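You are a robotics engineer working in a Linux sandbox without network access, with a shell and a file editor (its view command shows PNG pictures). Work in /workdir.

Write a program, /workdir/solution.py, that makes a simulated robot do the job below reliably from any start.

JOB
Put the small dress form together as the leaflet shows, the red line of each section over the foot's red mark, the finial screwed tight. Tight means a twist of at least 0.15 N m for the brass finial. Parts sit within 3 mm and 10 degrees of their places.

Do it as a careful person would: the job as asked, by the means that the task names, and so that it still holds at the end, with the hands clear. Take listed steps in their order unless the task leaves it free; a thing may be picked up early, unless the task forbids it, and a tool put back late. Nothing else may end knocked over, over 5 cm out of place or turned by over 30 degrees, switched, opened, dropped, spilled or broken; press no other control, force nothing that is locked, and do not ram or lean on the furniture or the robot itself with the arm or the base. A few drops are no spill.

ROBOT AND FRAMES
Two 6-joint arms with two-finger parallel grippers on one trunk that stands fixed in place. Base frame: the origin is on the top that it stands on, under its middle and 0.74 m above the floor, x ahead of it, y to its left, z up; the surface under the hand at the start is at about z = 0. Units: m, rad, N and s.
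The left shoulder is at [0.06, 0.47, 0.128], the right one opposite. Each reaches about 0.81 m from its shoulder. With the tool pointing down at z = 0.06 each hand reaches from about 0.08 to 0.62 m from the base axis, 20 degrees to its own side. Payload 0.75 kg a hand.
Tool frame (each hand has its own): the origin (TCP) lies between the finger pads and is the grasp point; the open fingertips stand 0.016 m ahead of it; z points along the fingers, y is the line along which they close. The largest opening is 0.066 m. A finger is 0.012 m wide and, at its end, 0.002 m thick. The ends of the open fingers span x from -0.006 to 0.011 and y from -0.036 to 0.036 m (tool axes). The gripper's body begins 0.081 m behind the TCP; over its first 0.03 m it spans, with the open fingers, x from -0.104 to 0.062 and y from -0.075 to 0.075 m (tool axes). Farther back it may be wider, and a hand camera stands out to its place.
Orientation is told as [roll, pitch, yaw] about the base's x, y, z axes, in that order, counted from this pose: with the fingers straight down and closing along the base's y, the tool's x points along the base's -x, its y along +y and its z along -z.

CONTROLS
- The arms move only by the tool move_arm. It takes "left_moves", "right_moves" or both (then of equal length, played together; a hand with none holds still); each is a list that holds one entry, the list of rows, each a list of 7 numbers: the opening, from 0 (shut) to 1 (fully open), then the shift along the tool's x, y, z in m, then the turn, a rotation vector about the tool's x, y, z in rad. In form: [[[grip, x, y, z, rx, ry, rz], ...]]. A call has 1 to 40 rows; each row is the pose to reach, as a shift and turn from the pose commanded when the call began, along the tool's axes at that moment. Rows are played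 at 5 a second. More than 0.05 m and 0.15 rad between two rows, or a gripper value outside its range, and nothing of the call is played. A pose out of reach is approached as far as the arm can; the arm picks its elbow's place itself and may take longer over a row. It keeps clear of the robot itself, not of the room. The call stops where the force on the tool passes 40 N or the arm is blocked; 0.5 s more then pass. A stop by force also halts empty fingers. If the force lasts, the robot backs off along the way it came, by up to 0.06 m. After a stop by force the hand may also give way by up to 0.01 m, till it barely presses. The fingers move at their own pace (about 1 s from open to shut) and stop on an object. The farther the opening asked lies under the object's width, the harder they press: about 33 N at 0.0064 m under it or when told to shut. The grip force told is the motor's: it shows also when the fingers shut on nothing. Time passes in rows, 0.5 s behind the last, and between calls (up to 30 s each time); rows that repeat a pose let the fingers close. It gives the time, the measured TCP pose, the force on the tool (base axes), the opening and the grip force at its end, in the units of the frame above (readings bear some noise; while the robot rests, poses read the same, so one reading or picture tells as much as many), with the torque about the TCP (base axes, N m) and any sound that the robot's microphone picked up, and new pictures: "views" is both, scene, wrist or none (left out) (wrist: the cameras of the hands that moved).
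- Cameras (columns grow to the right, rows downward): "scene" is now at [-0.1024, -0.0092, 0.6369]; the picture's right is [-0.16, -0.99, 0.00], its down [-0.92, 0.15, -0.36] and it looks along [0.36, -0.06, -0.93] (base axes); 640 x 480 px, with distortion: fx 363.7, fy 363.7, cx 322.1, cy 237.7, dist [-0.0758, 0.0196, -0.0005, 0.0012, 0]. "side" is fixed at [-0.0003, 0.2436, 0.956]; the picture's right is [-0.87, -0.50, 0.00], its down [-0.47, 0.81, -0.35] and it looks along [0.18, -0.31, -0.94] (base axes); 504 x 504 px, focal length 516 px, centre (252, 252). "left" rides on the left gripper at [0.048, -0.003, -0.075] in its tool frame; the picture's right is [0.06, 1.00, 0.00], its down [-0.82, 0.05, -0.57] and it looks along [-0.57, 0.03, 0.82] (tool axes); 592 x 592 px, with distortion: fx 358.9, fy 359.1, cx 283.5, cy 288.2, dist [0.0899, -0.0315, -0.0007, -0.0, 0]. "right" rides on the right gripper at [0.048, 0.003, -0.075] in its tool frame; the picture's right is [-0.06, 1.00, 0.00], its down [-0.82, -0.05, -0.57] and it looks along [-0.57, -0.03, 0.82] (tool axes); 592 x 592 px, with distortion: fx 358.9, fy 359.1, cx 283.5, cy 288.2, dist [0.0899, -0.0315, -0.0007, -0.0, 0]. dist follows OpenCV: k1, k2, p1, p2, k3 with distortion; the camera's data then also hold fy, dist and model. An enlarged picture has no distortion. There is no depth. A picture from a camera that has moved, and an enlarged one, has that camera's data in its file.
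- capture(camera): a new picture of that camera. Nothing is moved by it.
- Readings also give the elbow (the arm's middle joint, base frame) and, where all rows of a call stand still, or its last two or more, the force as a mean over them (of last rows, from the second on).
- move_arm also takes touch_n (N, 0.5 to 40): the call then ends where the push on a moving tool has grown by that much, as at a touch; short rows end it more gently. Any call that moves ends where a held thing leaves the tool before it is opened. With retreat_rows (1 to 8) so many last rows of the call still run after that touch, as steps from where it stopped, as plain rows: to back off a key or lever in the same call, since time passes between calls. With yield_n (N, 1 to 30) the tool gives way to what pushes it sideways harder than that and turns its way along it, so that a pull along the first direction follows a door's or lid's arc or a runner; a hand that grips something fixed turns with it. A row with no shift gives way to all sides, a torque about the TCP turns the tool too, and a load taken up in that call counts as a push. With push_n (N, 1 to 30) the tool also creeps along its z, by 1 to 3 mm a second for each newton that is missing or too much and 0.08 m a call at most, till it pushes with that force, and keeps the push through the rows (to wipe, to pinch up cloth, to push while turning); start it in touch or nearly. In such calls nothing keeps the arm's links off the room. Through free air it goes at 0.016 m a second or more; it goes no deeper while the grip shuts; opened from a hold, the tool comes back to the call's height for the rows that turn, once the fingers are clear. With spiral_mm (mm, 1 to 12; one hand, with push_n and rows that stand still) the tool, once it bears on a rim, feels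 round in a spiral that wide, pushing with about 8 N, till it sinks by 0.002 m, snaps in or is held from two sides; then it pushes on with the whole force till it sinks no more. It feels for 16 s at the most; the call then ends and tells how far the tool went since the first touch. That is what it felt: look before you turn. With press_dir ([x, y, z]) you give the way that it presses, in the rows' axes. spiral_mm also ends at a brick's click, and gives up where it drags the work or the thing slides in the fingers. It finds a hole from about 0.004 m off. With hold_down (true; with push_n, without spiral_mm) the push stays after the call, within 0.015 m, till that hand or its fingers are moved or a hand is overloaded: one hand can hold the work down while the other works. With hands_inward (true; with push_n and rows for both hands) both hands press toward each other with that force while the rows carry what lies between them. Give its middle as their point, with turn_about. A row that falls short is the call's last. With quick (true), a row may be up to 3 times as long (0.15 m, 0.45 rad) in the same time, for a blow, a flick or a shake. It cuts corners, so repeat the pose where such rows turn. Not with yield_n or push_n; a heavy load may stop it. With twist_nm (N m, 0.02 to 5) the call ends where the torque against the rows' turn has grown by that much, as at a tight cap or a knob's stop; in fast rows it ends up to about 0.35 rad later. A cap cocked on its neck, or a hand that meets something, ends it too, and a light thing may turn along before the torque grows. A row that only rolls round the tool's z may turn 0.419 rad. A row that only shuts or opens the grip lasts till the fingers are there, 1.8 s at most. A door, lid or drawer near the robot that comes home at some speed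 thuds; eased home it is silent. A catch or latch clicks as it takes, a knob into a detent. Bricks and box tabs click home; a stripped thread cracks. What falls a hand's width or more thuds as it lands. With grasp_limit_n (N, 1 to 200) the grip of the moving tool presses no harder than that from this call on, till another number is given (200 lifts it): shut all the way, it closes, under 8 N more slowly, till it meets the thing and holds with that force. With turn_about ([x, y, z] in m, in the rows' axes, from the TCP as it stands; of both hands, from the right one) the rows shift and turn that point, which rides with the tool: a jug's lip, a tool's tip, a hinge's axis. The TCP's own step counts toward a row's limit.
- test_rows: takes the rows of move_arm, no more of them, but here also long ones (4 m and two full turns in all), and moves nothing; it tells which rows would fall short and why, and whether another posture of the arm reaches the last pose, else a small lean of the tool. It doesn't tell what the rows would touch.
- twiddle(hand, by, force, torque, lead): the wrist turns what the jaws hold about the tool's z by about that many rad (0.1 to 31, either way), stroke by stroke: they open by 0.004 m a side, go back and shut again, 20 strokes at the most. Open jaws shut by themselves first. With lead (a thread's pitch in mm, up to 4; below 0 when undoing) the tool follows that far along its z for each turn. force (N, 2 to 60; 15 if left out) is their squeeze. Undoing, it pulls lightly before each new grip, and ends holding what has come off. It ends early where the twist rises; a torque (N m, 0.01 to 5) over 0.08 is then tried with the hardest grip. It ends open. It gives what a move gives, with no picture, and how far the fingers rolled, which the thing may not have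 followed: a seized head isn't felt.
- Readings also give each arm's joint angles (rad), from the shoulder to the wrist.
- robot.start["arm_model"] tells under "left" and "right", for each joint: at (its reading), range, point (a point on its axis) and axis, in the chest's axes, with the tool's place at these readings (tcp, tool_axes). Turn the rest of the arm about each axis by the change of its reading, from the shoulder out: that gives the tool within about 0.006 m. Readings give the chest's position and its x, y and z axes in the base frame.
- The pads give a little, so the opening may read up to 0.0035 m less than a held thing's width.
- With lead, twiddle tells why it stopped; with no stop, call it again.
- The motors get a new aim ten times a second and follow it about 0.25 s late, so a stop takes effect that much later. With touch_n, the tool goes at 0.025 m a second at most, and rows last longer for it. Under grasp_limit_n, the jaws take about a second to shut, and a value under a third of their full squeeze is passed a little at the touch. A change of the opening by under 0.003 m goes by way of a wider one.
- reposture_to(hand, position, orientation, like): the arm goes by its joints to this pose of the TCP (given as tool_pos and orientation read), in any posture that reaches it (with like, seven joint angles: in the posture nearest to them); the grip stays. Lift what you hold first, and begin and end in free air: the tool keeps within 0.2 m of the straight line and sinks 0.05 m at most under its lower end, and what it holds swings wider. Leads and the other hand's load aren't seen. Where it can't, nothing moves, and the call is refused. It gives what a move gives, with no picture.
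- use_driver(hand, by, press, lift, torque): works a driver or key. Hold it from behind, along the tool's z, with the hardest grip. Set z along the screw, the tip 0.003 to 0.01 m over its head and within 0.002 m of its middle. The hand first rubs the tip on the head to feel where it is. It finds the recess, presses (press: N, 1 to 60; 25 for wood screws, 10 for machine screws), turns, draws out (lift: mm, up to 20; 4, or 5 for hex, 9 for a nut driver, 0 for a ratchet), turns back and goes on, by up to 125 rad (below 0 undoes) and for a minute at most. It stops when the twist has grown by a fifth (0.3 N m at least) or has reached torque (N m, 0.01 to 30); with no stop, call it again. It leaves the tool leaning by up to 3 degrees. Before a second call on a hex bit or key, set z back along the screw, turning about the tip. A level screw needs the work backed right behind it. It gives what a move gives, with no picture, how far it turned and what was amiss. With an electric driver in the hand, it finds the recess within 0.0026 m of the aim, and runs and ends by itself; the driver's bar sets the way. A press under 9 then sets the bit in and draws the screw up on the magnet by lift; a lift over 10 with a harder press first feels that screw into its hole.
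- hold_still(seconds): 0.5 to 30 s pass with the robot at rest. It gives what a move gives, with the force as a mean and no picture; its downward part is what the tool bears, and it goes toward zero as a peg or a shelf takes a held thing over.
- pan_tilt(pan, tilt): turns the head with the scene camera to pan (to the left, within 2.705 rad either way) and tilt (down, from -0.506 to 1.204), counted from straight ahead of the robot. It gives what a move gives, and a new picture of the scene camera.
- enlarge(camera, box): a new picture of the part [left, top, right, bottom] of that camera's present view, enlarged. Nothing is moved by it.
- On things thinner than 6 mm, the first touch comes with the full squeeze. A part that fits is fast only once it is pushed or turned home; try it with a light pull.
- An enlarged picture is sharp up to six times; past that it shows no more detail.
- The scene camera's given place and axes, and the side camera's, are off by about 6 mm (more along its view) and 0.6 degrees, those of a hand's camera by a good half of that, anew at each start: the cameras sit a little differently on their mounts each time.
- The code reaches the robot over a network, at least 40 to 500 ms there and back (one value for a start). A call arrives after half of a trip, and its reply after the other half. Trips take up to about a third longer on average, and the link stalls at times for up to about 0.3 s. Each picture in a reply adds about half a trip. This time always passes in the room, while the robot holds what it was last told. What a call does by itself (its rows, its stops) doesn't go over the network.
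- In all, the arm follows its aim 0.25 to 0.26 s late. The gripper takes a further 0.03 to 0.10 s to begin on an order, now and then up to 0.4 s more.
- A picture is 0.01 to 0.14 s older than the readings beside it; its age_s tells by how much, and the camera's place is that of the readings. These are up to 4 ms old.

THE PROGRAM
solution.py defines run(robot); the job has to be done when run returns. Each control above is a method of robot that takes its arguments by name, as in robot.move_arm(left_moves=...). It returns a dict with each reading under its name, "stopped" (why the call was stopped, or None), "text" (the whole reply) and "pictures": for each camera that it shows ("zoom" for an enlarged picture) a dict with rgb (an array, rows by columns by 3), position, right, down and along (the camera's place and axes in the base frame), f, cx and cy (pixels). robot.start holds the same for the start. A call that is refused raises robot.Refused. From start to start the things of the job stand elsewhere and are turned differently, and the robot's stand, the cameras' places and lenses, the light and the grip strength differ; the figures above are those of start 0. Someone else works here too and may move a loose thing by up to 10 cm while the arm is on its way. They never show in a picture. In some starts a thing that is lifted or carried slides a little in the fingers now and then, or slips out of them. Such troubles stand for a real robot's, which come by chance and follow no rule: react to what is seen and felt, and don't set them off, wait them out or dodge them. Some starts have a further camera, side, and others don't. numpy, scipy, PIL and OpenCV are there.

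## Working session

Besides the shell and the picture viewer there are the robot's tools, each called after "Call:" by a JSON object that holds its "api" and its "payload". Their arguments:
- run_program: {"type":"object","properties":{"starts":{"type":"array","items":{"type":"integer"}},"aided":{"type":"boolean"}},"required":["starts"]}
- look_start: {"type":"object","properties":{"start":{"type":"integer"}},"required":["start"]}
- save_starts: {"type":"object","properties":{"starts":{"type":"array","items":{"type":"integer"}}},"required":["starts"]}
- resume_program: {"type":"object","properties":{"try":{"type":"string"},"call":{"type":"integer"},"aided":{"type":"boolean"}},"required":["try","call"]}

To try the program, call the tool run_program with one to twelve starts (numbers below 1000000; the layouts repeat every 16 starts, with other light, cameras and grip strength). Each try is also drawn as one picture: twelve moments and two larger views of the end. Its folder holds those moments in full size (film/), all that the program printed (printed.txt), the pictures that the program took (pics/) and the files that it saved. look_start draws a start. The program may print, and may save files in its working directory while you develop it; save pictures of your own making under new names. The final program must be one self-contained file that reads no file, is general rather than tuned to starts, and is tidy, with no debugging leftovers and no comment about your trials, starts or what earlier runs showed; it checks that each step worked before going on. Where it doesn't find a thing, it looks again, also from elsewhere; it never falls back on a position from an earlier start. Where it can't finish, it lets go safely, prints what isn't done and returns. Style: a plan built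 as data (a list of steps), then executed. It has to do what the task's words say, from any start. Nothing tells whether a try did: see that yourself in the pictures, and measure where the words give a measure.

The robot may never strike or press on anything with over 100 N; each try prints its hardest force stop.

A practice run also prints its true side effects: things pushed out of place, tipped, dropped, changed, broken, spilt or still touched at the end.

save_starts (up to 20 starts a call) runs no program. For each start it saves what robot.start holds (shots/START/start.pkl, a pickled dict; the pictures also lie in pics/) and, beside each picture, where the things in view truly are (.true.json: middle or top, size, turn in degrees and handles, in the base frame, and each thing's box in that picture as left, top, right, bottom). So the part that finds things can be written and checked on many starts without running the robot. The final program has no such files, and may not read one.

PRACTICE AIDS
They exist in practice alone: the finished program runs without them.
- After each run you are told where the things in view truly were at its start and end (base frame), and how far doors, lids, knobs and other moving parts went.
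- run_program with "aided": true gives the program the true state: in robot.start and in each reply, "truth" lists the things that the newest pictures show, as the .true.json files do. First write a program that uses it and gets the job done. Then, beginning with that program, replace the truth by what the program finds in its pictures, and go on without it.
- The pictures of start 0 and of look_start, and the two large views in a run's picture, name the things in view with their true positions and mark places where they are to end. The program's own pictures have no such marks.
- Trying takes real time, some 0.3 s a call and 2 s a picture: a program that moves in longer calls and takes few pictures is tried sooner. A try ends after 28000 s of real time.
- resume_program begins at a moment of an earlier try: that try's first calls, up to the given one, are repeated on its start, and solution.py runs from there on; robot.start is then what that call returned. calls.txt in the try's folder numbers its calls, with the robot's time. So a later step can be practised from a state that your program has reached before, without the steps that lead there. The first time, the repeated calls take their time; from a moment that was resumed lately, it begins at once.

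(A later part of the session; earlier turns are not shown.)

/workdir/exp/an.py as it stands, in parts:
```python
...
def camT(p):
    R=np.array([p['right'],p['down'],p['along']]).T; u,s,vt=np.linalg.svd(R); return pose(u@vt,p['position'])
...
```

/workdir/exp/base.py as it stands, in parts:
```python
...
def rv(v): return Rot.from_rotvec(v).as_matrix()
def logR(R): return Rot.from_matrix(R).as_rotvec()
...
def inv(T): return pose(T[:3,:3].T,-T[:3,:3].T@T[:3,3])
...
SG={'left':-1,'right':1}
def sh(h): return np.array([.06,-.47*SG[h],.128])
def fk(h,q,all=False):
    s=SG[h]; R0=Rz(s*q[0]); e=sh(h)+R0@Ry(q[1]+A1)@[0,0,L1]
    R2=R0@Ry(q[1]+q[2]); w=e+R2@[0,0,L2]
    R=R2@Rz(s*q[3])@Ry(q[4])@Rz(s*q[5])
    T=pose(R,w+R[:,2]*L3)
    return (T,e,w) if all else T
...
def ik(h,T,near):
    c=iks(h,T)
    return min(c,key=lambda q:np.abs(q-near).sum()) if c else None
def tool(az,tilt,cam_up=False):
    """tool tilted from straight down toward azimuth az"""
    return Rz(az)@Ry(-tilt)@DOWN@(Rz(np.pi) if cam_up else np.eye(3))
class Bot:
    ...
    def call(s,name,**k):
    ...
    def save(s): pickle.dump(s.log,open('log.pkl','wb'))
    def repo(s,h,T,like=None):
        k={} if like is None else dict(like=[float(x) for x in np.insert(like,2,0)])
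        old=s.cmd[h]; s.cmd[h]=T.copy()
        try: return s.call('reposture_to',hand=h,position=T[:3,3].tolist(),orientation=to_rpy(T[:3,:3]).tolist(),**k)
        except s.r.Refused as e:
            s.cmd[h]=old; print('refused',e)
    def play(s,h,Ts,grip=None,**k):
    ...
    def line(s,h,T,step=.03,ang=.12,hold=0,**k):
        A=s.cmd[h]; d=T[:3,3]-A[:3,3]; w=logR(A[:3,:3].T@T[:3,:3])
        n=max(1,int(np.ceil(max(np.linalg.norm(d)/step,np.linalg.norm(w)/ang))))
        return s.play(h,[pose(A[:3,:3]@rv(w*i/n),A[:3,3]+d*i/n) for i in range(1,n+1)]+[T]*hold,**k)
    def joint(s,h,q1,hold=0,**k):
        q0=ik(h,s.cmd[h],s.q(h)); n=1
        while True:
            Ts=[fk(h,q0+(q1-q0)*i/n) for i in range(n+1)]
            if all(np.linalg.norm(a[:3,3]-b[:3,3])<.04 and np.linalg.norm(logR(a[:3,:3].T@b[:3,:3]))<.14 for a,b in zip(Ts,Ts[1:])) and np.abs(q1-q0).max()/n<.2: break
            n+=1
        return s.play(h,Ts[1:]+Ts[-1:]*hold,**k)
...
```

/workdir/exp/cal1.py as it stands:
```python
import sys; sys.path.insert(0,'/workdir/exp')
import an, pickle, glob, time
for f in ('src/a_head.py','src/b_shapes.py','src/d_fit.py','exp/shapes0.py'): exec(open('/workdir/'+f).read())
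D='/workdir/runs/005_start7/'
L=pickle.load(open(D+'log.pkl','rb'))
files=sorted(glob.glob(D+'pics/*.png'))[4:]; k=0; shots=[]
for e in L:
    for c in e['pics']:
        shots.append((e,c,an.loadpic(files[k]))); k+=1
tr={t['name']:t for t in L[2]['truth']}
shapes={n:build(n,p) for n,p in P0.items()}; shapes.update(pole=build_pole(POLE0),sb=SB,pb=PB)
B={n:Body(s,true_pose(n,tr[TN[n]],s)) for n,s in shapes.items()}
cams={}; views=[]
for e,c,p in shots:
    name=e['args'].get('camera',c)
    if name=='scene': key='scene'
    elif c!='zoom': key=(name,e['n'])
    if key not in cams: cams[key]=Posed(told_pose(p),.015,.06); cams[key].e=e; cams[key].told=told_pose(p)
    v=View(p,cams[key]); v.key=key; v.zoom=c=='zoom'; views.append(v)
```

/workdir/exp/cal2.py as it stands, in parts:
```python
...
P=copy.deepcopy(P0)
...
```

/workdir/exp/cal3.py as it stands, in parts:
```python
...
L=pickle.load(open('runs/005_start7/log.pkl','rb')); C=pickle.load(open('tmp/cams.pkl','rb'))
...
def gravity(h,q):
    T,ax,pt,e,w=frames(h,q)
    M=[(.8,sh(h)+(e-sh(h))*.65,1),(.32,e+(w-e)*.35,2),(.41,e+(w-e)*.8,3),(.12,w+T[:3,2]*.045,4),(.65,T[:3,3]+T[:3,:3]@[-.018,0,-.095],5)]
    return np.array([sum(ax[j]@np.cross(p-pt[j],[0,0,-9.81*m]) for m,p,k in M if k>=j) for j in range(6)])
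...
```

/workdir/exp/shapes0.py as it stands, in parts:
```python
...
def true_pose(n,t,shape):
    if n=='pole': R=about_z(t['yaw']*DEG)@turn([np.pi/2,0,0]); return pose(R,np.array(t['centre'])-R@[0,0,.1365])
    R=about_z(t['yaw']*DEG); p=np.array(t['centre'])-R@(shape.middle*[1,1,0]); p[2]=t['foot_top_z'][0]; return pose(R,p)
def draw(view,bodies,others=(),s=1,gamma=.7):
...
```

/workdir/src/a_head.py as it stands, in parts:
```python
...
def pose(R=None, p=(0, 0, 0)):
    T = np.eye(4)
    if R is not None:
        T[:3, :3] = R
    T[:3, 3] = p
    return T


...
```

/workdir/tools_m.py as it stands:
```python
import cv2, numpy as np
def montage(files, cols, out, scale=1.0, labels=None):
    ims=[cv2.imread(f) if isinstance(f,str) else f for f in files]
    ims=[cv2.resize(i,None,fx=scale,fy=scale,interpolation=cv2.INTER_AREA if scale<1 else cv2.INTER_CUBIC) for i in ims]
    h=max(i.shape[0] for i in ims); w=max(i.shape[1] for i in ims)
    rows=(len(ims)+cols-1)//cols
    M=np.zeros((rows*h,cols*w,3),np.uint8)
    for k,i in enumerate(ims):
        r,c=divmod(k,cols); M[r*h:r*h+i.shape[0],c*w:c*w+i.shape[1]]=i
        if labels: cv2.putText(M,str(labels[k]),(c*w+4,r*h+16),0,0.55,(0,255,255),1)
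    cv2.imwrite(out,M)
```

```bash
cd /workdir
cat > exp/cal4.py <<'E'
exec(open('exp/cal3.py').read().split('for h in SG:')[0])
for h in SG:
    data=[]
    for k,Tc in C.items():
        if k[0]==h:
            e=L[k[1]-1]; q=ik(h,e['T'][h],e['q'][h]); qc=ik(h,e['cmd'][h],q); told=camT(e['pics'][h]); qp=ik(h,L[k[1]-2]['cmd'][h],q)
            data.append((q,qc,told,Tc,inv(fk(h,q))@told,qp,gravity(h,q)))
    groups={'off':(6,.03),'cam':(6,[.004]*3+[.006]*3),'flex':(6,[.01,.01,.01,.05,.05,.05]),'back':(6,.01),'dir':(6,.01),'base':(6,[.005]*3+[.01]*3),'len':(3,.003),'sin':(12,.01),'scale':(6,.01),'tool':(6,[.005]*3+[.03]*3)}
    for use in (['off','cam'],['off','cam','flex'],['off','cam','flex','back'],['off','cam','flex','dir'],['off','cam','flex','base'],['off','cam','flex','sin'],['off','cam','flex','scale'],['off','cam','flex','tool'],['off','cam','flex','back','dir'],['off','cam','flex','back','dir','base','tool']):
        sig=np.concatenate([np.broadcast_to(groups[u][1],groups[u][0]) for u in use])
        def un(x):
            p={u:np.zeros(groups[u][0]) for u in groups}; i=0
            for u in use: p[u]=x[i:i+groups[u][0]]; i+=groups[u][0]
            return p
        def res(x):
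            p=un(x*sig); out=[]
            for q,qc,told,Tc,M,qp,g in data:
                qt=q+p['off']+p['flex']*g+p['back']*np.tanh(g/.05)+p['dir']*np.sign(q-qp)+p['sin'][:6]*np.sin(q)+p['sin'][6:]*np.cos(q)+p['scale']*q
                T=pose(np.eye(3),sh(h))@pose(rv(p['base'][3:]),p['base'][:3])@pose(np.eye(3),-sh(h))@fk(h,qt)@pose(rv(p['tool'][3:]),p['tool'][:3])@M@pose(rv(p['cam'][3:]),p['cam'][:3])
                out.append(np.r_[(T[:3,3]-Tc[:3,3])*1000,np.degrees(logR(T[:3,:3]@Tc[:3,:3].T))])
            return np.array(out)
        r=least_squares(lambda x:np.r_[(res(x)/[.5,.5,.5,.12,.12,.12]).ravel(),x],np.zeros(len(sig)),loss='soft_l1')
        print(h,use,'rms',np.sqrt((res(r.x)**2).mean(0)).round(2))
        if len(use) in(3,5):
            p=un(r.x*sig)
            for u in use: print('    ',u,(p[u]*([1000]*3+[57.3]*3 if u in('cam','base','tool') else 57.3)).round(2))
    e=np.array([np.degrees(d[0]-d[1]) for d in data]); G=np.array([d[6] for d in data]); S=np.array([np.sign(d[1]-d[5]) for d in data])
    for j in range(6):
        A=np.c_[np.ones(len(e)),G[:,j],S[:,j]]; c=np.linalg.lstsq(A,e[:,j],rcond=1e-4)[0]; print('  servo',j,c.round(2),(A@c-e[:,j]).std().round(2))
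E
python3 exp/cal4.py
```

```text
left ['off', 'cam'] rms [1.59 0.96 1.02 0.08 0.12 0.06]
left ['off', 'cam', 'flex'] rms [1.59 0.96 0.86 0.1  0.11 0.06]
     off [-0.22 -0.64  0.26  1.92 -1.09 -2.23]
     cam [-0.05  1.42  3.18  0.02  0.19  0.21]
     flex [ 0.    0.02  0.06  0.39  0.27 -0.31]
left ['off', 'cam', 'flex', 'back'] rms [1.56 0.94 0.87 0.09 0.1  0.06]
left ['off', 'cam', 'flex', 'dir'] rms [1.59 0.9  0.82 0.1  0.11 0.06]
left ['off', 'cam', 'flex', 'base'] rms [0.2  0.2  0.18 0.04 0.05 0.04]
left ['off', 'cam', 'flex', 'sin'] rms [1.46 0.51 0.77 0.09 0.12 0.07]
left ['off', 'cam', 'flex', 'scale'] rms [1.44 0.52 0.78 0.09 0.13 0.06]
left ['off', 'cam', 'flex', 'tool'] rms [1.59 0.97 0.86 0.1  0.11 0.06]
left ['off', 'cam', 'flex', 'back', 'dir'] rms [1.54 0.9  0.82 0.09 0.09 0.06]
     off [-0.23 -0.54  0.35  1.91 -1.14 -2.23]
     cam [-0.06  1.72  3.02 -0.02  0.17  0.2 ]
     flex [ 0.    0.02  0.03 -0.36  0.3  -0.2 ]
     back [-0.   -0.06  0.04  0.29  0.03 -0.16]
     dir [ 0.   -0.05 -0.05 -0.04 -0.01  0.04]
left ['off', 'cam', 'flex', 'back', 'dir', 'base', 'tool'] rms [0.2  0.17 0.17 0.04 0.05 0.04]
  servo 0 [-0.09  0.   -0.24] 0.2
  servo 1 [ 0.1   0.14 -0.73] 0.22
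  servo 2 [ 0.28  0.02 -0.42] 0.29
  servo 3 [ 0.05  0.62 -0.1 ] 0.18
  servo 4 [ 0.14  0.68 -0.17] 0.18
  servo 5 [-0.14 11.02 -0.29] 0.23
right ['off', 'cam'] rms [0.71 0.33 0.57 0.09 0.12 0.12]
right ['off', 'cam', 'flex'] rms [0.67 0.35 0.51 0.1  0.13 0.11]
     off [-0.02  0.26 -0.89 -0.7   1.01  0.97]
     cam [ 3.01 -0.82  7.83  0.25  0.18  0.13]
     flex [-0.   -0.    0.1   0.21  0.06  0.01]
right ['off', 'cam', 'flex', 'back'] rms [0.67 0.31 0.52 0.1  0.12 0.1 ]
right ['off', 'cam', 'flex', 'dir'] rms [0.65 0.27 0.4  0.1  0.12 0.11]
right ['off', 'cam', 'flex', 'base'] rms [0.38 0.29 0.23 0.03 0.05 0.03]
right ['off', 'cam', 'flex', 'sin'] rms [0.62 0.31 0.37 0.09 0.09 0.12]
right ['off', 'cam', 'flex', 'scale'] rms [0.63 0.27 0.37 0.08 0.09 0.11]
right ['off', 'cam', 'flex', 'tool'] rms [0.67 0.35 0.51 0.09 0.13 0.11]
right ['off', 'cam', 'flex', 'back', 'dir'] rms [0.63 0.23 0.41 0.1  0.12 0.11]
     off [-0.03  0.12 -0.74 -0.68  1.01  0.95]
     cam [ 2.95 -0.85  7.73  0.28  0.16  0.13]
     flex [ 0.    0.02  0.08 -0.02 -0.22  0.05]
     back [-0.    0.08 -0.08  0.06  0.07  0.04]
     dir [-0.   -0.03  0.05  0.03  0.02  0.  ]
right ['off', 'cam', 'flex', 'back', 'dir', 'base', 'tool'] rms [0.3  0.23 0.22 0.04 0.06 0.03]
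  servo 0 [ 0.21  0.   -0.28] 0.41
  servo 1 [ 0.3   0.1  -0.78] 0.15
  servo 2 [ 0.15  0.06 -0.39] 0.2
  servo 3 [-0.06  0.36 -0.19] 0.24
  servo 4 [-0.14  0.19 -0.18] 0.2
  servo 5 [   0.17 -106.84   -0.38] 0.48
```

```bash
cd /workdir
cat > exp/e3.py <<'E'
def run(robot):
    b=Bot(robot); h='left'
    b.repo('right',pose(tool(0,0),[.3,-.47,.25]))
    T=pose(tool(-.7,1.0),[.17,.04,.3]); q=ik(h,T,np.array([1,0,1.5,0,1.5,0]))
    b.joint(h,q)
    out=[]
    for t in (1,3,10):
        b.call('hold_still',seconds=t); print('creep',t,np.degrees(ik(h,b.T(h),q)-q).round(2))
    seq=[1]*8+[-1]*14+[1]*14+[0]*2
    qc=q.copy()
    for s in seq:
        qc=qc+s*np.radians(.2)
        r=b.play(h,[fk(h,qc)]*2); qr=ik(h,b.T(h),q); print(r['clock'],np.degrees(qc-q)[0].round(1),np.degrees(qr-q).round(2),np.degrees(b.q(h)-q).round(2),r['left_ft_force'])
    b.joint(h,ik(h,pose(tool(0,0),[.3,.47,.25]),q))
    h='right'; tr={t['name']:t for t in robot.start['truth']}; c=np.array(tr['iron foot']['centre'])
    def go(T,**k):
        b.line(h,T,**k)
        for i in range(2): b.line(h,pose(T[:3,:3],b.cmd[h][:3,3]+.8*(T[:3,3]-b.T(h)[:3,3])))
        print(b.T(h)[:3,3],b.last['right_ft_force'],b.last['right_grip_width'])
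    R=tool(0,0)
    go(pose(R,[c[0],c[1],.15])); go(pose(R,[c[0],c[1],.046]))
    b.line(h,b.cmd[h],grip=0,hold=5,views='both')
    print(b.last['text'])
    b.line(h,pose(R,b.cmd[h][:3,3]+[0,0,.03]),step=.005,hold=3,views='both'); print(b.last['text']); print([t for t in b.last['truth'] if t['name']=='iron foot'])
    b.line(h,pose(tool(1.,0),b.cmd[h][:3,3]+[0,-.075,0]),step=.005,hold=3)
    b.line(h,pose(tool(1.,0),b.cmd[h][:3,3]+[0,0,-.03]),step=.005,hold=3); print(b.last['right_ft_force'])
    b.line(h,b.cmd[h],grip=1,hold=5)
    b.line(h,pose(tool(1.,0),b.cmd[h][:3,3]+[0,-.1,.2]),views='both')
    b.save()
E
cat exp/base.py exp/e3.py > solution.py
```

```text
(no output)
```

Call:
{"api": "run_program", "payload": {"starts": [13], "aided": true}}

```text
start 13: the program ran to its end; ended at 86 s after 56 calls; force stops 0; side effects: none; picture: runs/006_start13/film.png
truly, at the start (base frame, m): iron foot middle [0.142, -0.014, 0.02], turned 26.0 degrees; square pole middle [0.202, -0.316, 0.028], turned 100.0 degrees; wooden column middle [0.334, -0.108, 0.018], turned 44.0 degrees; hip section middle [0.192, 0.313, 0.033], turned 6.0 degrees; waist section middle [0.104, 0.119, 0.028], turned 89.0 degrees; bust section middle [0.3, 0.065, 0.036], turned -110.0 degrees; neck piece middle [0.126, -0.228, 0.018], turned -91.0 degrees; neck plate middle [0.047, 0.348, 0.005], turned 96.0 degrees; brass finial middle [0.226, 0.094, 0.015], turned 169.0 degrees; dress form leaflet middle [0.48, -0.084, 0.133], turned -93.0 degrees; pole board middle [0.193, -0.257, 0.011], turned -80.0 degrees; section board middle [0.158, 0.22, 0.004], turned -90.0 degrees; yellow t-shirt middle [0.372, -0.494, 0.009], its own corners (two of the hem,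 then the upper outer ends) [[0.438, -0.373, 0.002], [0.431, -0.374, 0.016], [0.509, -0.475, 0.009], [0.519, -0.485, 0.01]], the middle of its top edge [0.276, -0.397, 0.023], 32% lying open
truly, at the end (base frame, m): iron foot middle [0.142, -0.011, 0.02], turned 25.0 degrees; square pole middle [0.202, -0.316, 0.028], turned 100.0 degrees; wooden column middle [0.334, -0.108, 0.018], turned 44.0 degrees; hip section middle [0.192, 0.313, 0.033], turned 6.0 degrees; waist section middle [0.104, 0.119, 0.028], turned 89.0 degrees; bust section middle [0.3, 0.065, 0.036], turned -110.0 degrees; neck piece middle [0.126, -0.228, 0.018], turned -91.0 degrees; neck plate middle [0.047, 0.348, 0.005], turned 96.0 degrees; brass finial middle [0.226, 0.094, 0.015], turned 169.0 degrees; pole board middle [0.193, -0.257, 0.011], turned -80.0 degrees; pink scarf middle [0.395, 0.458, 0.018], its own corners [[0.434, 0.434, 0.001], [0.495, 0.54, 0.001], [0.3, 0.551, 0.001], [0.266, 0.391, 0.001]], 37% lying open; section board middle [0.158, 0.22, 0.004], turned -90.0 degrees; dress form leaflet middle [0.48, -0.084, 0.133], turned -93.0 degrees; yellow t-shirt middle [0.372, -0.494, 0.009], its own corners (two of the hem, then the upper outer ends) [[0.438, -0.373, 0.002], [0.431, -0.374, 0.016], [0.509, -0.475, 0.009], [0.519, -0.485, 0.01]], the middle of its top edge [0.276, -0.397, 0.023], 32% lying open
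 0.6, 0.0]
53.0 1.2 [1.73 0.21 1.49 0.02 1.32 1.93] [1.69 0.24 1.44 0.23 1.18 1.62] [0.2, 0.4, 1.6]
54.0 1.4 [1.93 0.62 1.51 0.55 1.55 2.14] [1.92 0.76 1.44 0.52 1.58 2.13] [-0.2, 0.5, -0.1]
55.0 1.6 [2.01 0.8  1.6  0.97 1.81 1.81] [1.98 0.93 1.44 0.92 1.92 1.73] [0.4, 0.3, -0.3]
55.9 1.6 [2.05 0.87 1.59 0.9  1.92 1.91] [1.98 0.93 1.44 0.92 1.92 1.73] [1.1, 0.9, 0.3]
56.9 1.6 [2.02 0.82 1.68 0.92 1.78 1.85] [1.98 0.93 1.56 0.92 1.92 1.73] [-1.3, 0.5, 0.9]
[ 0.1413 -0.0137  0.1485] [-1.8, -3.7, -1.1] 0.066
[ 0.1419 -0.0138  0.0439] [-0.6, -0.1, 0.9] 0.066
clock: 72.2
left_tool_pos: [0.301, 0.4714, 0.2473]
left_orientation: [-0.019, 0.005, 0.0]
left_ft_force: [1.6, 0.2, -0.1]
left_mean force: [1.56, -0.23, 0.19]
left_torque: [0.03, -0.06, 0.02]
left_grip_width: 0.066
left_finger_force: 0.0
left_joint angles: [-0.021, -0.384, 0.0, 1.894, 0.019, 1.639, -0.019]
left_elbow: [0.003, 0.4692, 0.4291]
right_tool_pos: [0.1429, -0.0163, 0.0534]
right_orientation: [-0.006, -0.005, -0.004]
right_ft_force: [-1.2, -10.3, 15.3]
right_mean force: [-0.47, -8.8, 14.94]
right_torque: [-0.13, 0.1, 0.04]
right_grip_width: 0.0
right_finger_force: 25.4
right_joint angles: [1.393, 0.459, 0.0, 1.517, -0.005, 1.171, 1.398]
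right_elbow: [0.093, -0.287, 0.371]
right joints allow a turn about the tool's z of: [1.571, -4.363]
chest position: [0.0, 0.0001, 0.1281]
chest axes: [[1.0, 0.0, 0.0001], [0.0, 1.0, 0.0], [-0.0001, 0.0, 1.0]]
head pan, tilt: [-0.049, 1.107]
clock: 74.7
left_tool_pos: [0.3008, 0.4715, 0.2473]
left_orientation: [-0.019, 0.005, 0.0]
left_ft_force: [1.8, 0.7, 0.7]
left_mean force: [1.35, 0.04, 0.16]
left_torque: [-0.01, -0.07, 0.01]
left_grip_width: 0.066
left_finger_force: 0.2
left_joint angles: [-0.021, -0.384, 0.0, 1.894, 0.019, 1.639, -0.019]
left_elbow: [0.0031, 0.4689, 0.428]
right_tool_pos: [0.1417, -0.0192, 0.0615]
right_orientation: [-0.039, 0.002, -0.001]
right_ft_force: [-0.2, -1.2, -0.7]
right_mean force: [-0.27, -1.56, -1.36]
right_torque: [0.12, -0.04, 0.0]
right_grip_width: 0.0
right_finger_force: 25.4
right_joint angles: [1.395, 0.459, 0.0, 1.487, -0.005, 1.234, 1.398]
right_elbow: [0.093, -0.287, 0.371]
right joints allow a turn about the tool's z of: [1.571, -4.363]
chest position: [0.0, 0.0001, 0.1281]
chest axes: [[1.0, 0.0, 0.0], [0.0, 1.0, 0.0], [0.0, 0.0, 1.0]]
head pan, tilt: [-0.049, 1.107]
[{'name': 'iron foot', 'centre': [0.142, -0.011, 0.02], 'size': [0.116, 0.116, 0.04], 'yaw': 25.0, 'tilt': 0, 'foot_top_z': [0.0, 0.04]}]
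[-0.1, 0.1, 2.1]
```

```bash
cd /workdir; head -42 runs/006_start13/printed.txt | cut -c1-150; python3 - <<'E'
import sys; sys.path.insert(0,'/workdir/exp')
from an import *
f=sorted(glob.glob('runs/006_start13/pics/*.png'))[4:]
montage(f[:4],4,'tmp/m0.png',.7)
E
```

```text
creep 1 [ 0.59  0.45  0.43 -0.76  0.68  0.84]
creep 3 [ 0.61  0.37  0.54 -0.76  0.63  0.84]
creep 10 [ 0.64  0.16  0.69 -0.82  0.49  0.84]
21.0 0.2 [ 0.66  0.15  0.72 -0.83  0.51  1.03] [ 0.72  0.24  0.64 -0.74  0.49  0.93] [-0.2, -0.7, 0.5]
22.0 0.4 [ 0.87  0.09  0.82 -0.69  0.45  1.18] [ 0.89  0.24  0.64 -0.69  0.61  1.16] [1.2, -1.3, 0.4]
22.9 0.6 [ 0.93  0.12  0.99 -0.67  0.57  1.38] [ 0.89  0.24  0.87 -0.69  0.61  1.33] [-0.1, -0.8, 0.8]
23.9 0.8 [ 1.31  0.11  1.09 -0.62  0.89  1.61] [ 1.29  0.24  0.93 -0.46  0.89  1.33] [-0.7, 0.2, 0.7]
24.9 1.0 [ 1.49  0.32  1.19 -0.05  1.27  1.76] [1.52 0.47 1.04 0.06 1.29 1.73] [1.3, -0.2, -0.1]
25.8 1.2 [ 1.75  0.53  1.41 -0.15  1.31  2.12] [1.69 0.53 1.33 0.06 1.29 1.96] [0.8, -0.1, 1.1]
26.8 1.4 [1.95 0.62 1.87 0.09 1.34 2.48] [1.92 0.64 1.73 0.12 1.29 2.36] [-0.1, 1.2, 0.7]
27.9 1.6 [2.09 0.73 2.21 0.24 1.46 2.74] [1.98 0.76 2.13 0.34 1.41 2.53] [0.9, 1.0, 1.0]
28.8 1.4 [2.05 0.68 2.24 0.51 1.47 2.13] [2.09 0.76 2.13 0.52 1.52 2.02] [0.0, 1.8, -0.8]
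29.8 1.2 [1.83 0.69 1.98 0.56 1.37 1.59] [1.92 0.87 1.84 0.63 1.52 1.56] [0.2, 2.3, -2.6]
30.7 1.0 [1.72 0.69 1.7  0.44 1.47 1.47] [1.69 0.87 1.56 0.52 1.52 1.33] [-0.4, 2.4, -2.1]
31.7 0.8 [1.43 0.66 1.69 0.06 1.2  1.53] [1.4  0.87 1.44 0.23 1.41 1.45] [-0.3, 0.6, -1.3]
32.7 0.6 [1.24 0.75 1.1  0.03 1.36 1.39] [1.17 0.87 0.93 0.12 1.41 1.22] [0.0, 1.2, -1.4]
33.6 0.4 [ 1.01  0.71  1.09 -0.49  1.05  1.14] [ 1.    0.87  0.93 -0.34  1.12  1.04] [-0.2, 0.5, -1.3]
34.6 0.2 [ 0.79  0.71  0.96 -0.46  0.58  0.86] [ 0.77  0.87  0.87 -0.46  0.61  0.82] [-0.7, -1.3, -1.1]
35.6 0.0 [ 0.62  0.71  0.76 -0.6   0.59  0.78] [ 0.6   0.87  0.64 -0.46  0.61  0.64] [-0.4, 0.0, -1.7]
36.5 -0.2 [ 0.41  0.67  0.5  -0.84  0.45  0.51] [ 0.37  0.76  0.47 -0.74  0.38  0.41] [-0.5, -0.2, -1.5]
37.6 -0.4 [ 0.13  0.26  0.48 -0.86 -0.18  0.19] [ 0.2   0.36  0.36 -0.86 -0.08  0.13] [0.4, -0.4, -0.7]
38.6 -0.6 [ 0.14  0.23  0.05 -1.04 -0.12 -0.07] [ 0.08  0.36 -0.16 -0.97 -0.08 -0.16] [-0.5, -0.8, -0.7]
39.5 -0.8 [ 0.1   0.01 -0.12 -1.78 -0.06  0.07] [ 0.08  0.07 -0.16 -1.78 -0.08  0.01] [0.0, -1.4, -1.3]
40.5 -1.0 [-0.09 -0.2  -0.49 -2.09 -0.14  0.02] [-0.09 -0.04 -0.62 -1.95 -0.08 -0.16] [-0.2, -1.8, -1.1]
41.5 -1.2 [-0.35 -0.48 -0.58 -2.06 -0.46 -0.58] [-0.32 -0.33 -0.73 -1.95 -0.43 -0.79] [0.2, 0.1, -1.5]
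42.4 -1.0 [-0.29 -0.49 -0.67 -2.   -0.4  -0.45] [-0.32 -0.45 -0.73 -1.95 -0.43 -0.56] [-0.1, -2.7, -0.2]
43.4 -0.8 [-0.19 -0.56 -0.57 -2.13 -0.48  0.1 ] [-0.2  -0.45 -0.62 -1.95 -0.43  0.01] [-0.2, -2.0, 0.7]
44.4 -0.6 [ 0.05 -0.62 -0.31 -2.   -0.47  0.23] [ 0.08 -0.45 -0.45 -1.95 -0.43  0.13] [-0.9, -2.5, 0.9]
45.3 -0.4 [ 0.04 -0.59 -0.34 -1.18 -0.36 -0.11] [ 0.08 -0.45 -0.45 -1.15 -0.31 -0.16] [0.0, -1.0, 0.5]
46.3 -0.2 [ 0.42 -0.57 -0.28 -1.25  0.26  0.47] [ 0.37 -0.45 -0.33 -1.15  0.32  0.36] [0.4, -1.3, 0.5]
47.2 0.0 [ 0.49 -0.57 -0.09 -1.    0.37  0.47] [ 0.49 -0.45 -0.16 -0.97  0.32  0.41] [0.2, 0.1, 1.2]
48.2 0.2 [ 0.73 -0.57  0.26 -0.94  0.46  0.75] [ 0.72 -0.45  0.13 -0.86  0.49  0.64] [-0.7, -0.4, 0.7]
49.2 0.4 [ 0.94 -0.49  0.54 -0.74  0.54  1.  ] [ 1.   -0.45  0.53 -0.74  0.61  1.04] [1.2, 1.0, 1.0]
50.1 0.6 [ 1.07 -0.36  1.01 -0.55  0.6   1.39] [ 1.12 -0.27  0.93 -0.46  0.61  1.33] [0.9, -0.7, -0.1]
51.1 0.8 [ 1.31 -0.15  1.16 -0.37  0.77  1.6 ] [ 1.29 -0.04  0.93 -0.34  0.78  1.56] [0.0, 0.3, 1.7]
52.1 1.0 [1.58 0.12 1.12 0.   1.25 1.61] [1.57 0.13 1.04 0.06 1.18 1.56] [-0.8, 0.6, 0.0]
53.0 1.2 [1.73 0.21 1.49 0.02 1.32 1.93] [1.69 0.24 1.44 0.23 1.18 1.62] [0.2, 0.4, 1.6]
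54.0 1.4 [1.93 0.62 1.51 0.55 1.55 2.14] [1.92 0.76 1.44 0.52 1.58 2.13] [-0.2, 0.5, -0.1]
55.0 1.6 [2.01 0.8  1.6  0.97 1.81 1.81] [1.98 0.93 1.44 0.92 1.92 1.73] [0.4, 0.3, -0.3]
55.9 1.6 [2.05 0.87 1.59 0.9  1.92 1.91] [1.98 0.93 1.44 0.92 1.92 1.73] [1.1, 0.9, 0.3]
56.9 1.6 [2.02 0.82 1.68 0.92 1.78 1.85] [1.98 0.93 1.56 0.92 1.92 1.73] [-1.3, 0.5, 0.9]
[ 0.1413 -0.0137  0.1485] [-1.8, -3.7, -1.1] 0.066
```

View /workdir/tmp/m0.png

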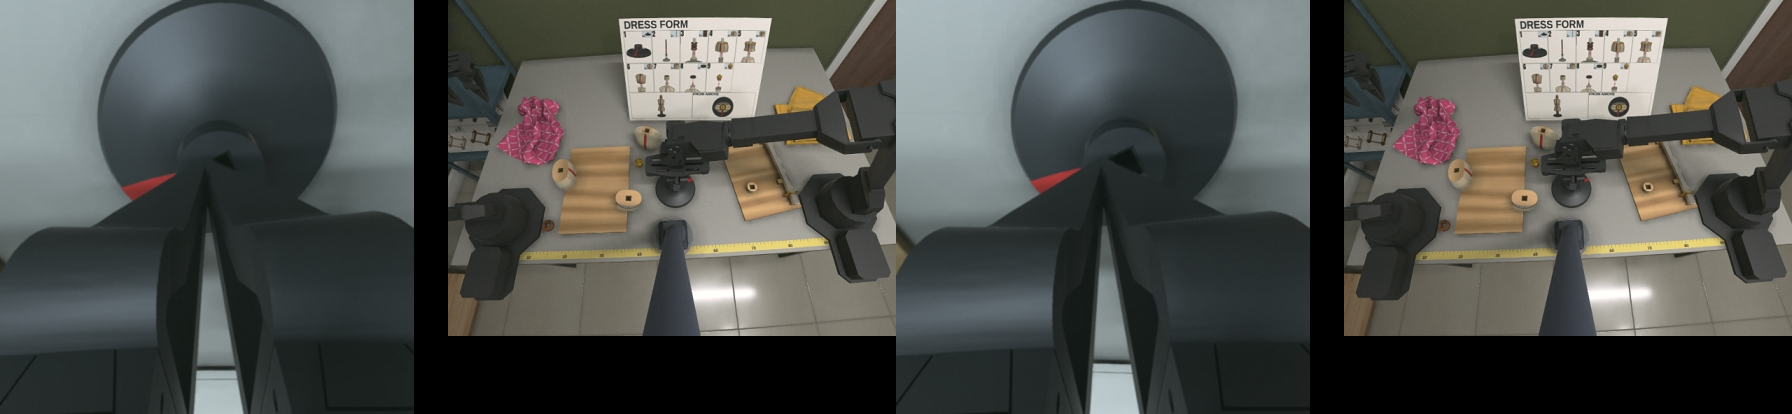

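```bash
cd /workdir && ls -la . src exp runs tmp | head -120
```

```text
.:
total 52
drwxr-xr-x  9 agent agent 4096 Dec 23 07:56 .
drwxr-xr-x 22 root  root  4096 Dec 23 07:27 ..
drwxr-xr-x  2 agent agent 4096 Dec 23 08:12 exp
drwxr-xr-x  2 agent agent 4096 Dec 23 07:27 pics
drwxr-xr-x  7 agent agent 4096 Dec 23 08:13 runs
drwxr-xr-x 18 agent agent 4096 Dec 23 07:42 shots
-rw-r--r--  1 agent agent 5876 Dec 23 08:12 solution.py
drwxr-xr-x  2 agent agent 4096 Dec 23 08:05 src
drwxr-xr-x  3 agent agent 4096 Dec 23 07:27 start0
drwxr-xr-x  2 agent agent 4096 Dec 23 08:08 tmp
-rw-r--r--  1 agent agent  620 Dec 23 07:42 tools_m.py

exp:
total 52
drwxr-xr-x 2 agent agent 4096 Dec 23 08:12 .
drwxr-xr-x 9 agent agent 4096 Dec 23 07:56 ..
-rw-r--r-- 1 agent agent 1561 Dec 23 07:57 an.py
-rw-r--r-- 1 agent agent 4296 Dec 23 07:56 base.py
-rw-r--r-- 1 agent agent  927 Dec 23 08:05 cal1.py
-rw-r--r-- 1 agent agent 3902 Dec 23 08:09 cal2.py
-rw-r--r-- 1 agent agent 1243 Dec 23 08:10 cal3.py
-rw-r--r-- 1 agent agent 2346 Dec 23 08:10 cal4.py
-rw-r--r-- 1 agent agent 1012 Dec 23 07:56 e1.py
-rw-r--r-- 1 agent agent 3328 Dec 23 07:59 e2.py
-rw-r--r-- 1 agent agent 1580 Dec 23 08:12 e3.py
-rw-r--r-- 1 agent agent 2658 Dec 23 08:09 shapes0.py

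runs:
total 28
drwxr-xr-x 7 agent agent 4096 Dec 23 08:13 .
drwxr-xr-x 9 agent agent 4096 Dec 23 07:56 ..
drwxr-xr-x 4 agent agent 4096 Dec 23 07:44 002_start1
drwxr-xr-x 3 agent agent 4096 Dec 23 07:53 003_start9
drwxr-xr-x 4 agent agent 4096 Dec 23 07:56 004_start1
drwxr-xr-x 4 agent agent 4096 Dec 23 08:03 005_start7
drwxr-xr-x 4 agent agent 4096 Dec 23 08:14 006_start13

src:
total 32
drwxr-xr-x 2 agent agent  4096 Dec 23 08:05 .
drwxr-xr-x 9 agent agent  4096 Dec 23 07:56 ..
-rw-r--r-- 1 agent agent  1965 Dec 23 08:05 a_head.py
-rw-r--r-- 1 agent agent  7072 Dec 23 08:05 b_shapes.py
-rw-r--r-- 1 agent agent 11363 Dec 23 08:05 d_fit.py

tmp:
total 6560
drwxr-xr-x 2 agent agent    4096 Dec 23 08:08 .
drwxr-xr-x 9 agent agent    4096 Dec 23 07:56 ..
-rw-r--r-- 1 agent agent    5954 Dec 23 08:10 P.pkl
-rw-r--r-- 1 agent agent    5606 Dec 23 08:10 cams.pkl
-rw-r--r-- 1 agent agent  754971 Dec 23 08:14 m0.png
-rw-r--r-- 1 agent agent 3133681 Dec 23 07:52 m1.png
-rw-r--r-- 1 agent agent 2793995 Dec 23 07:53 m2.png
```

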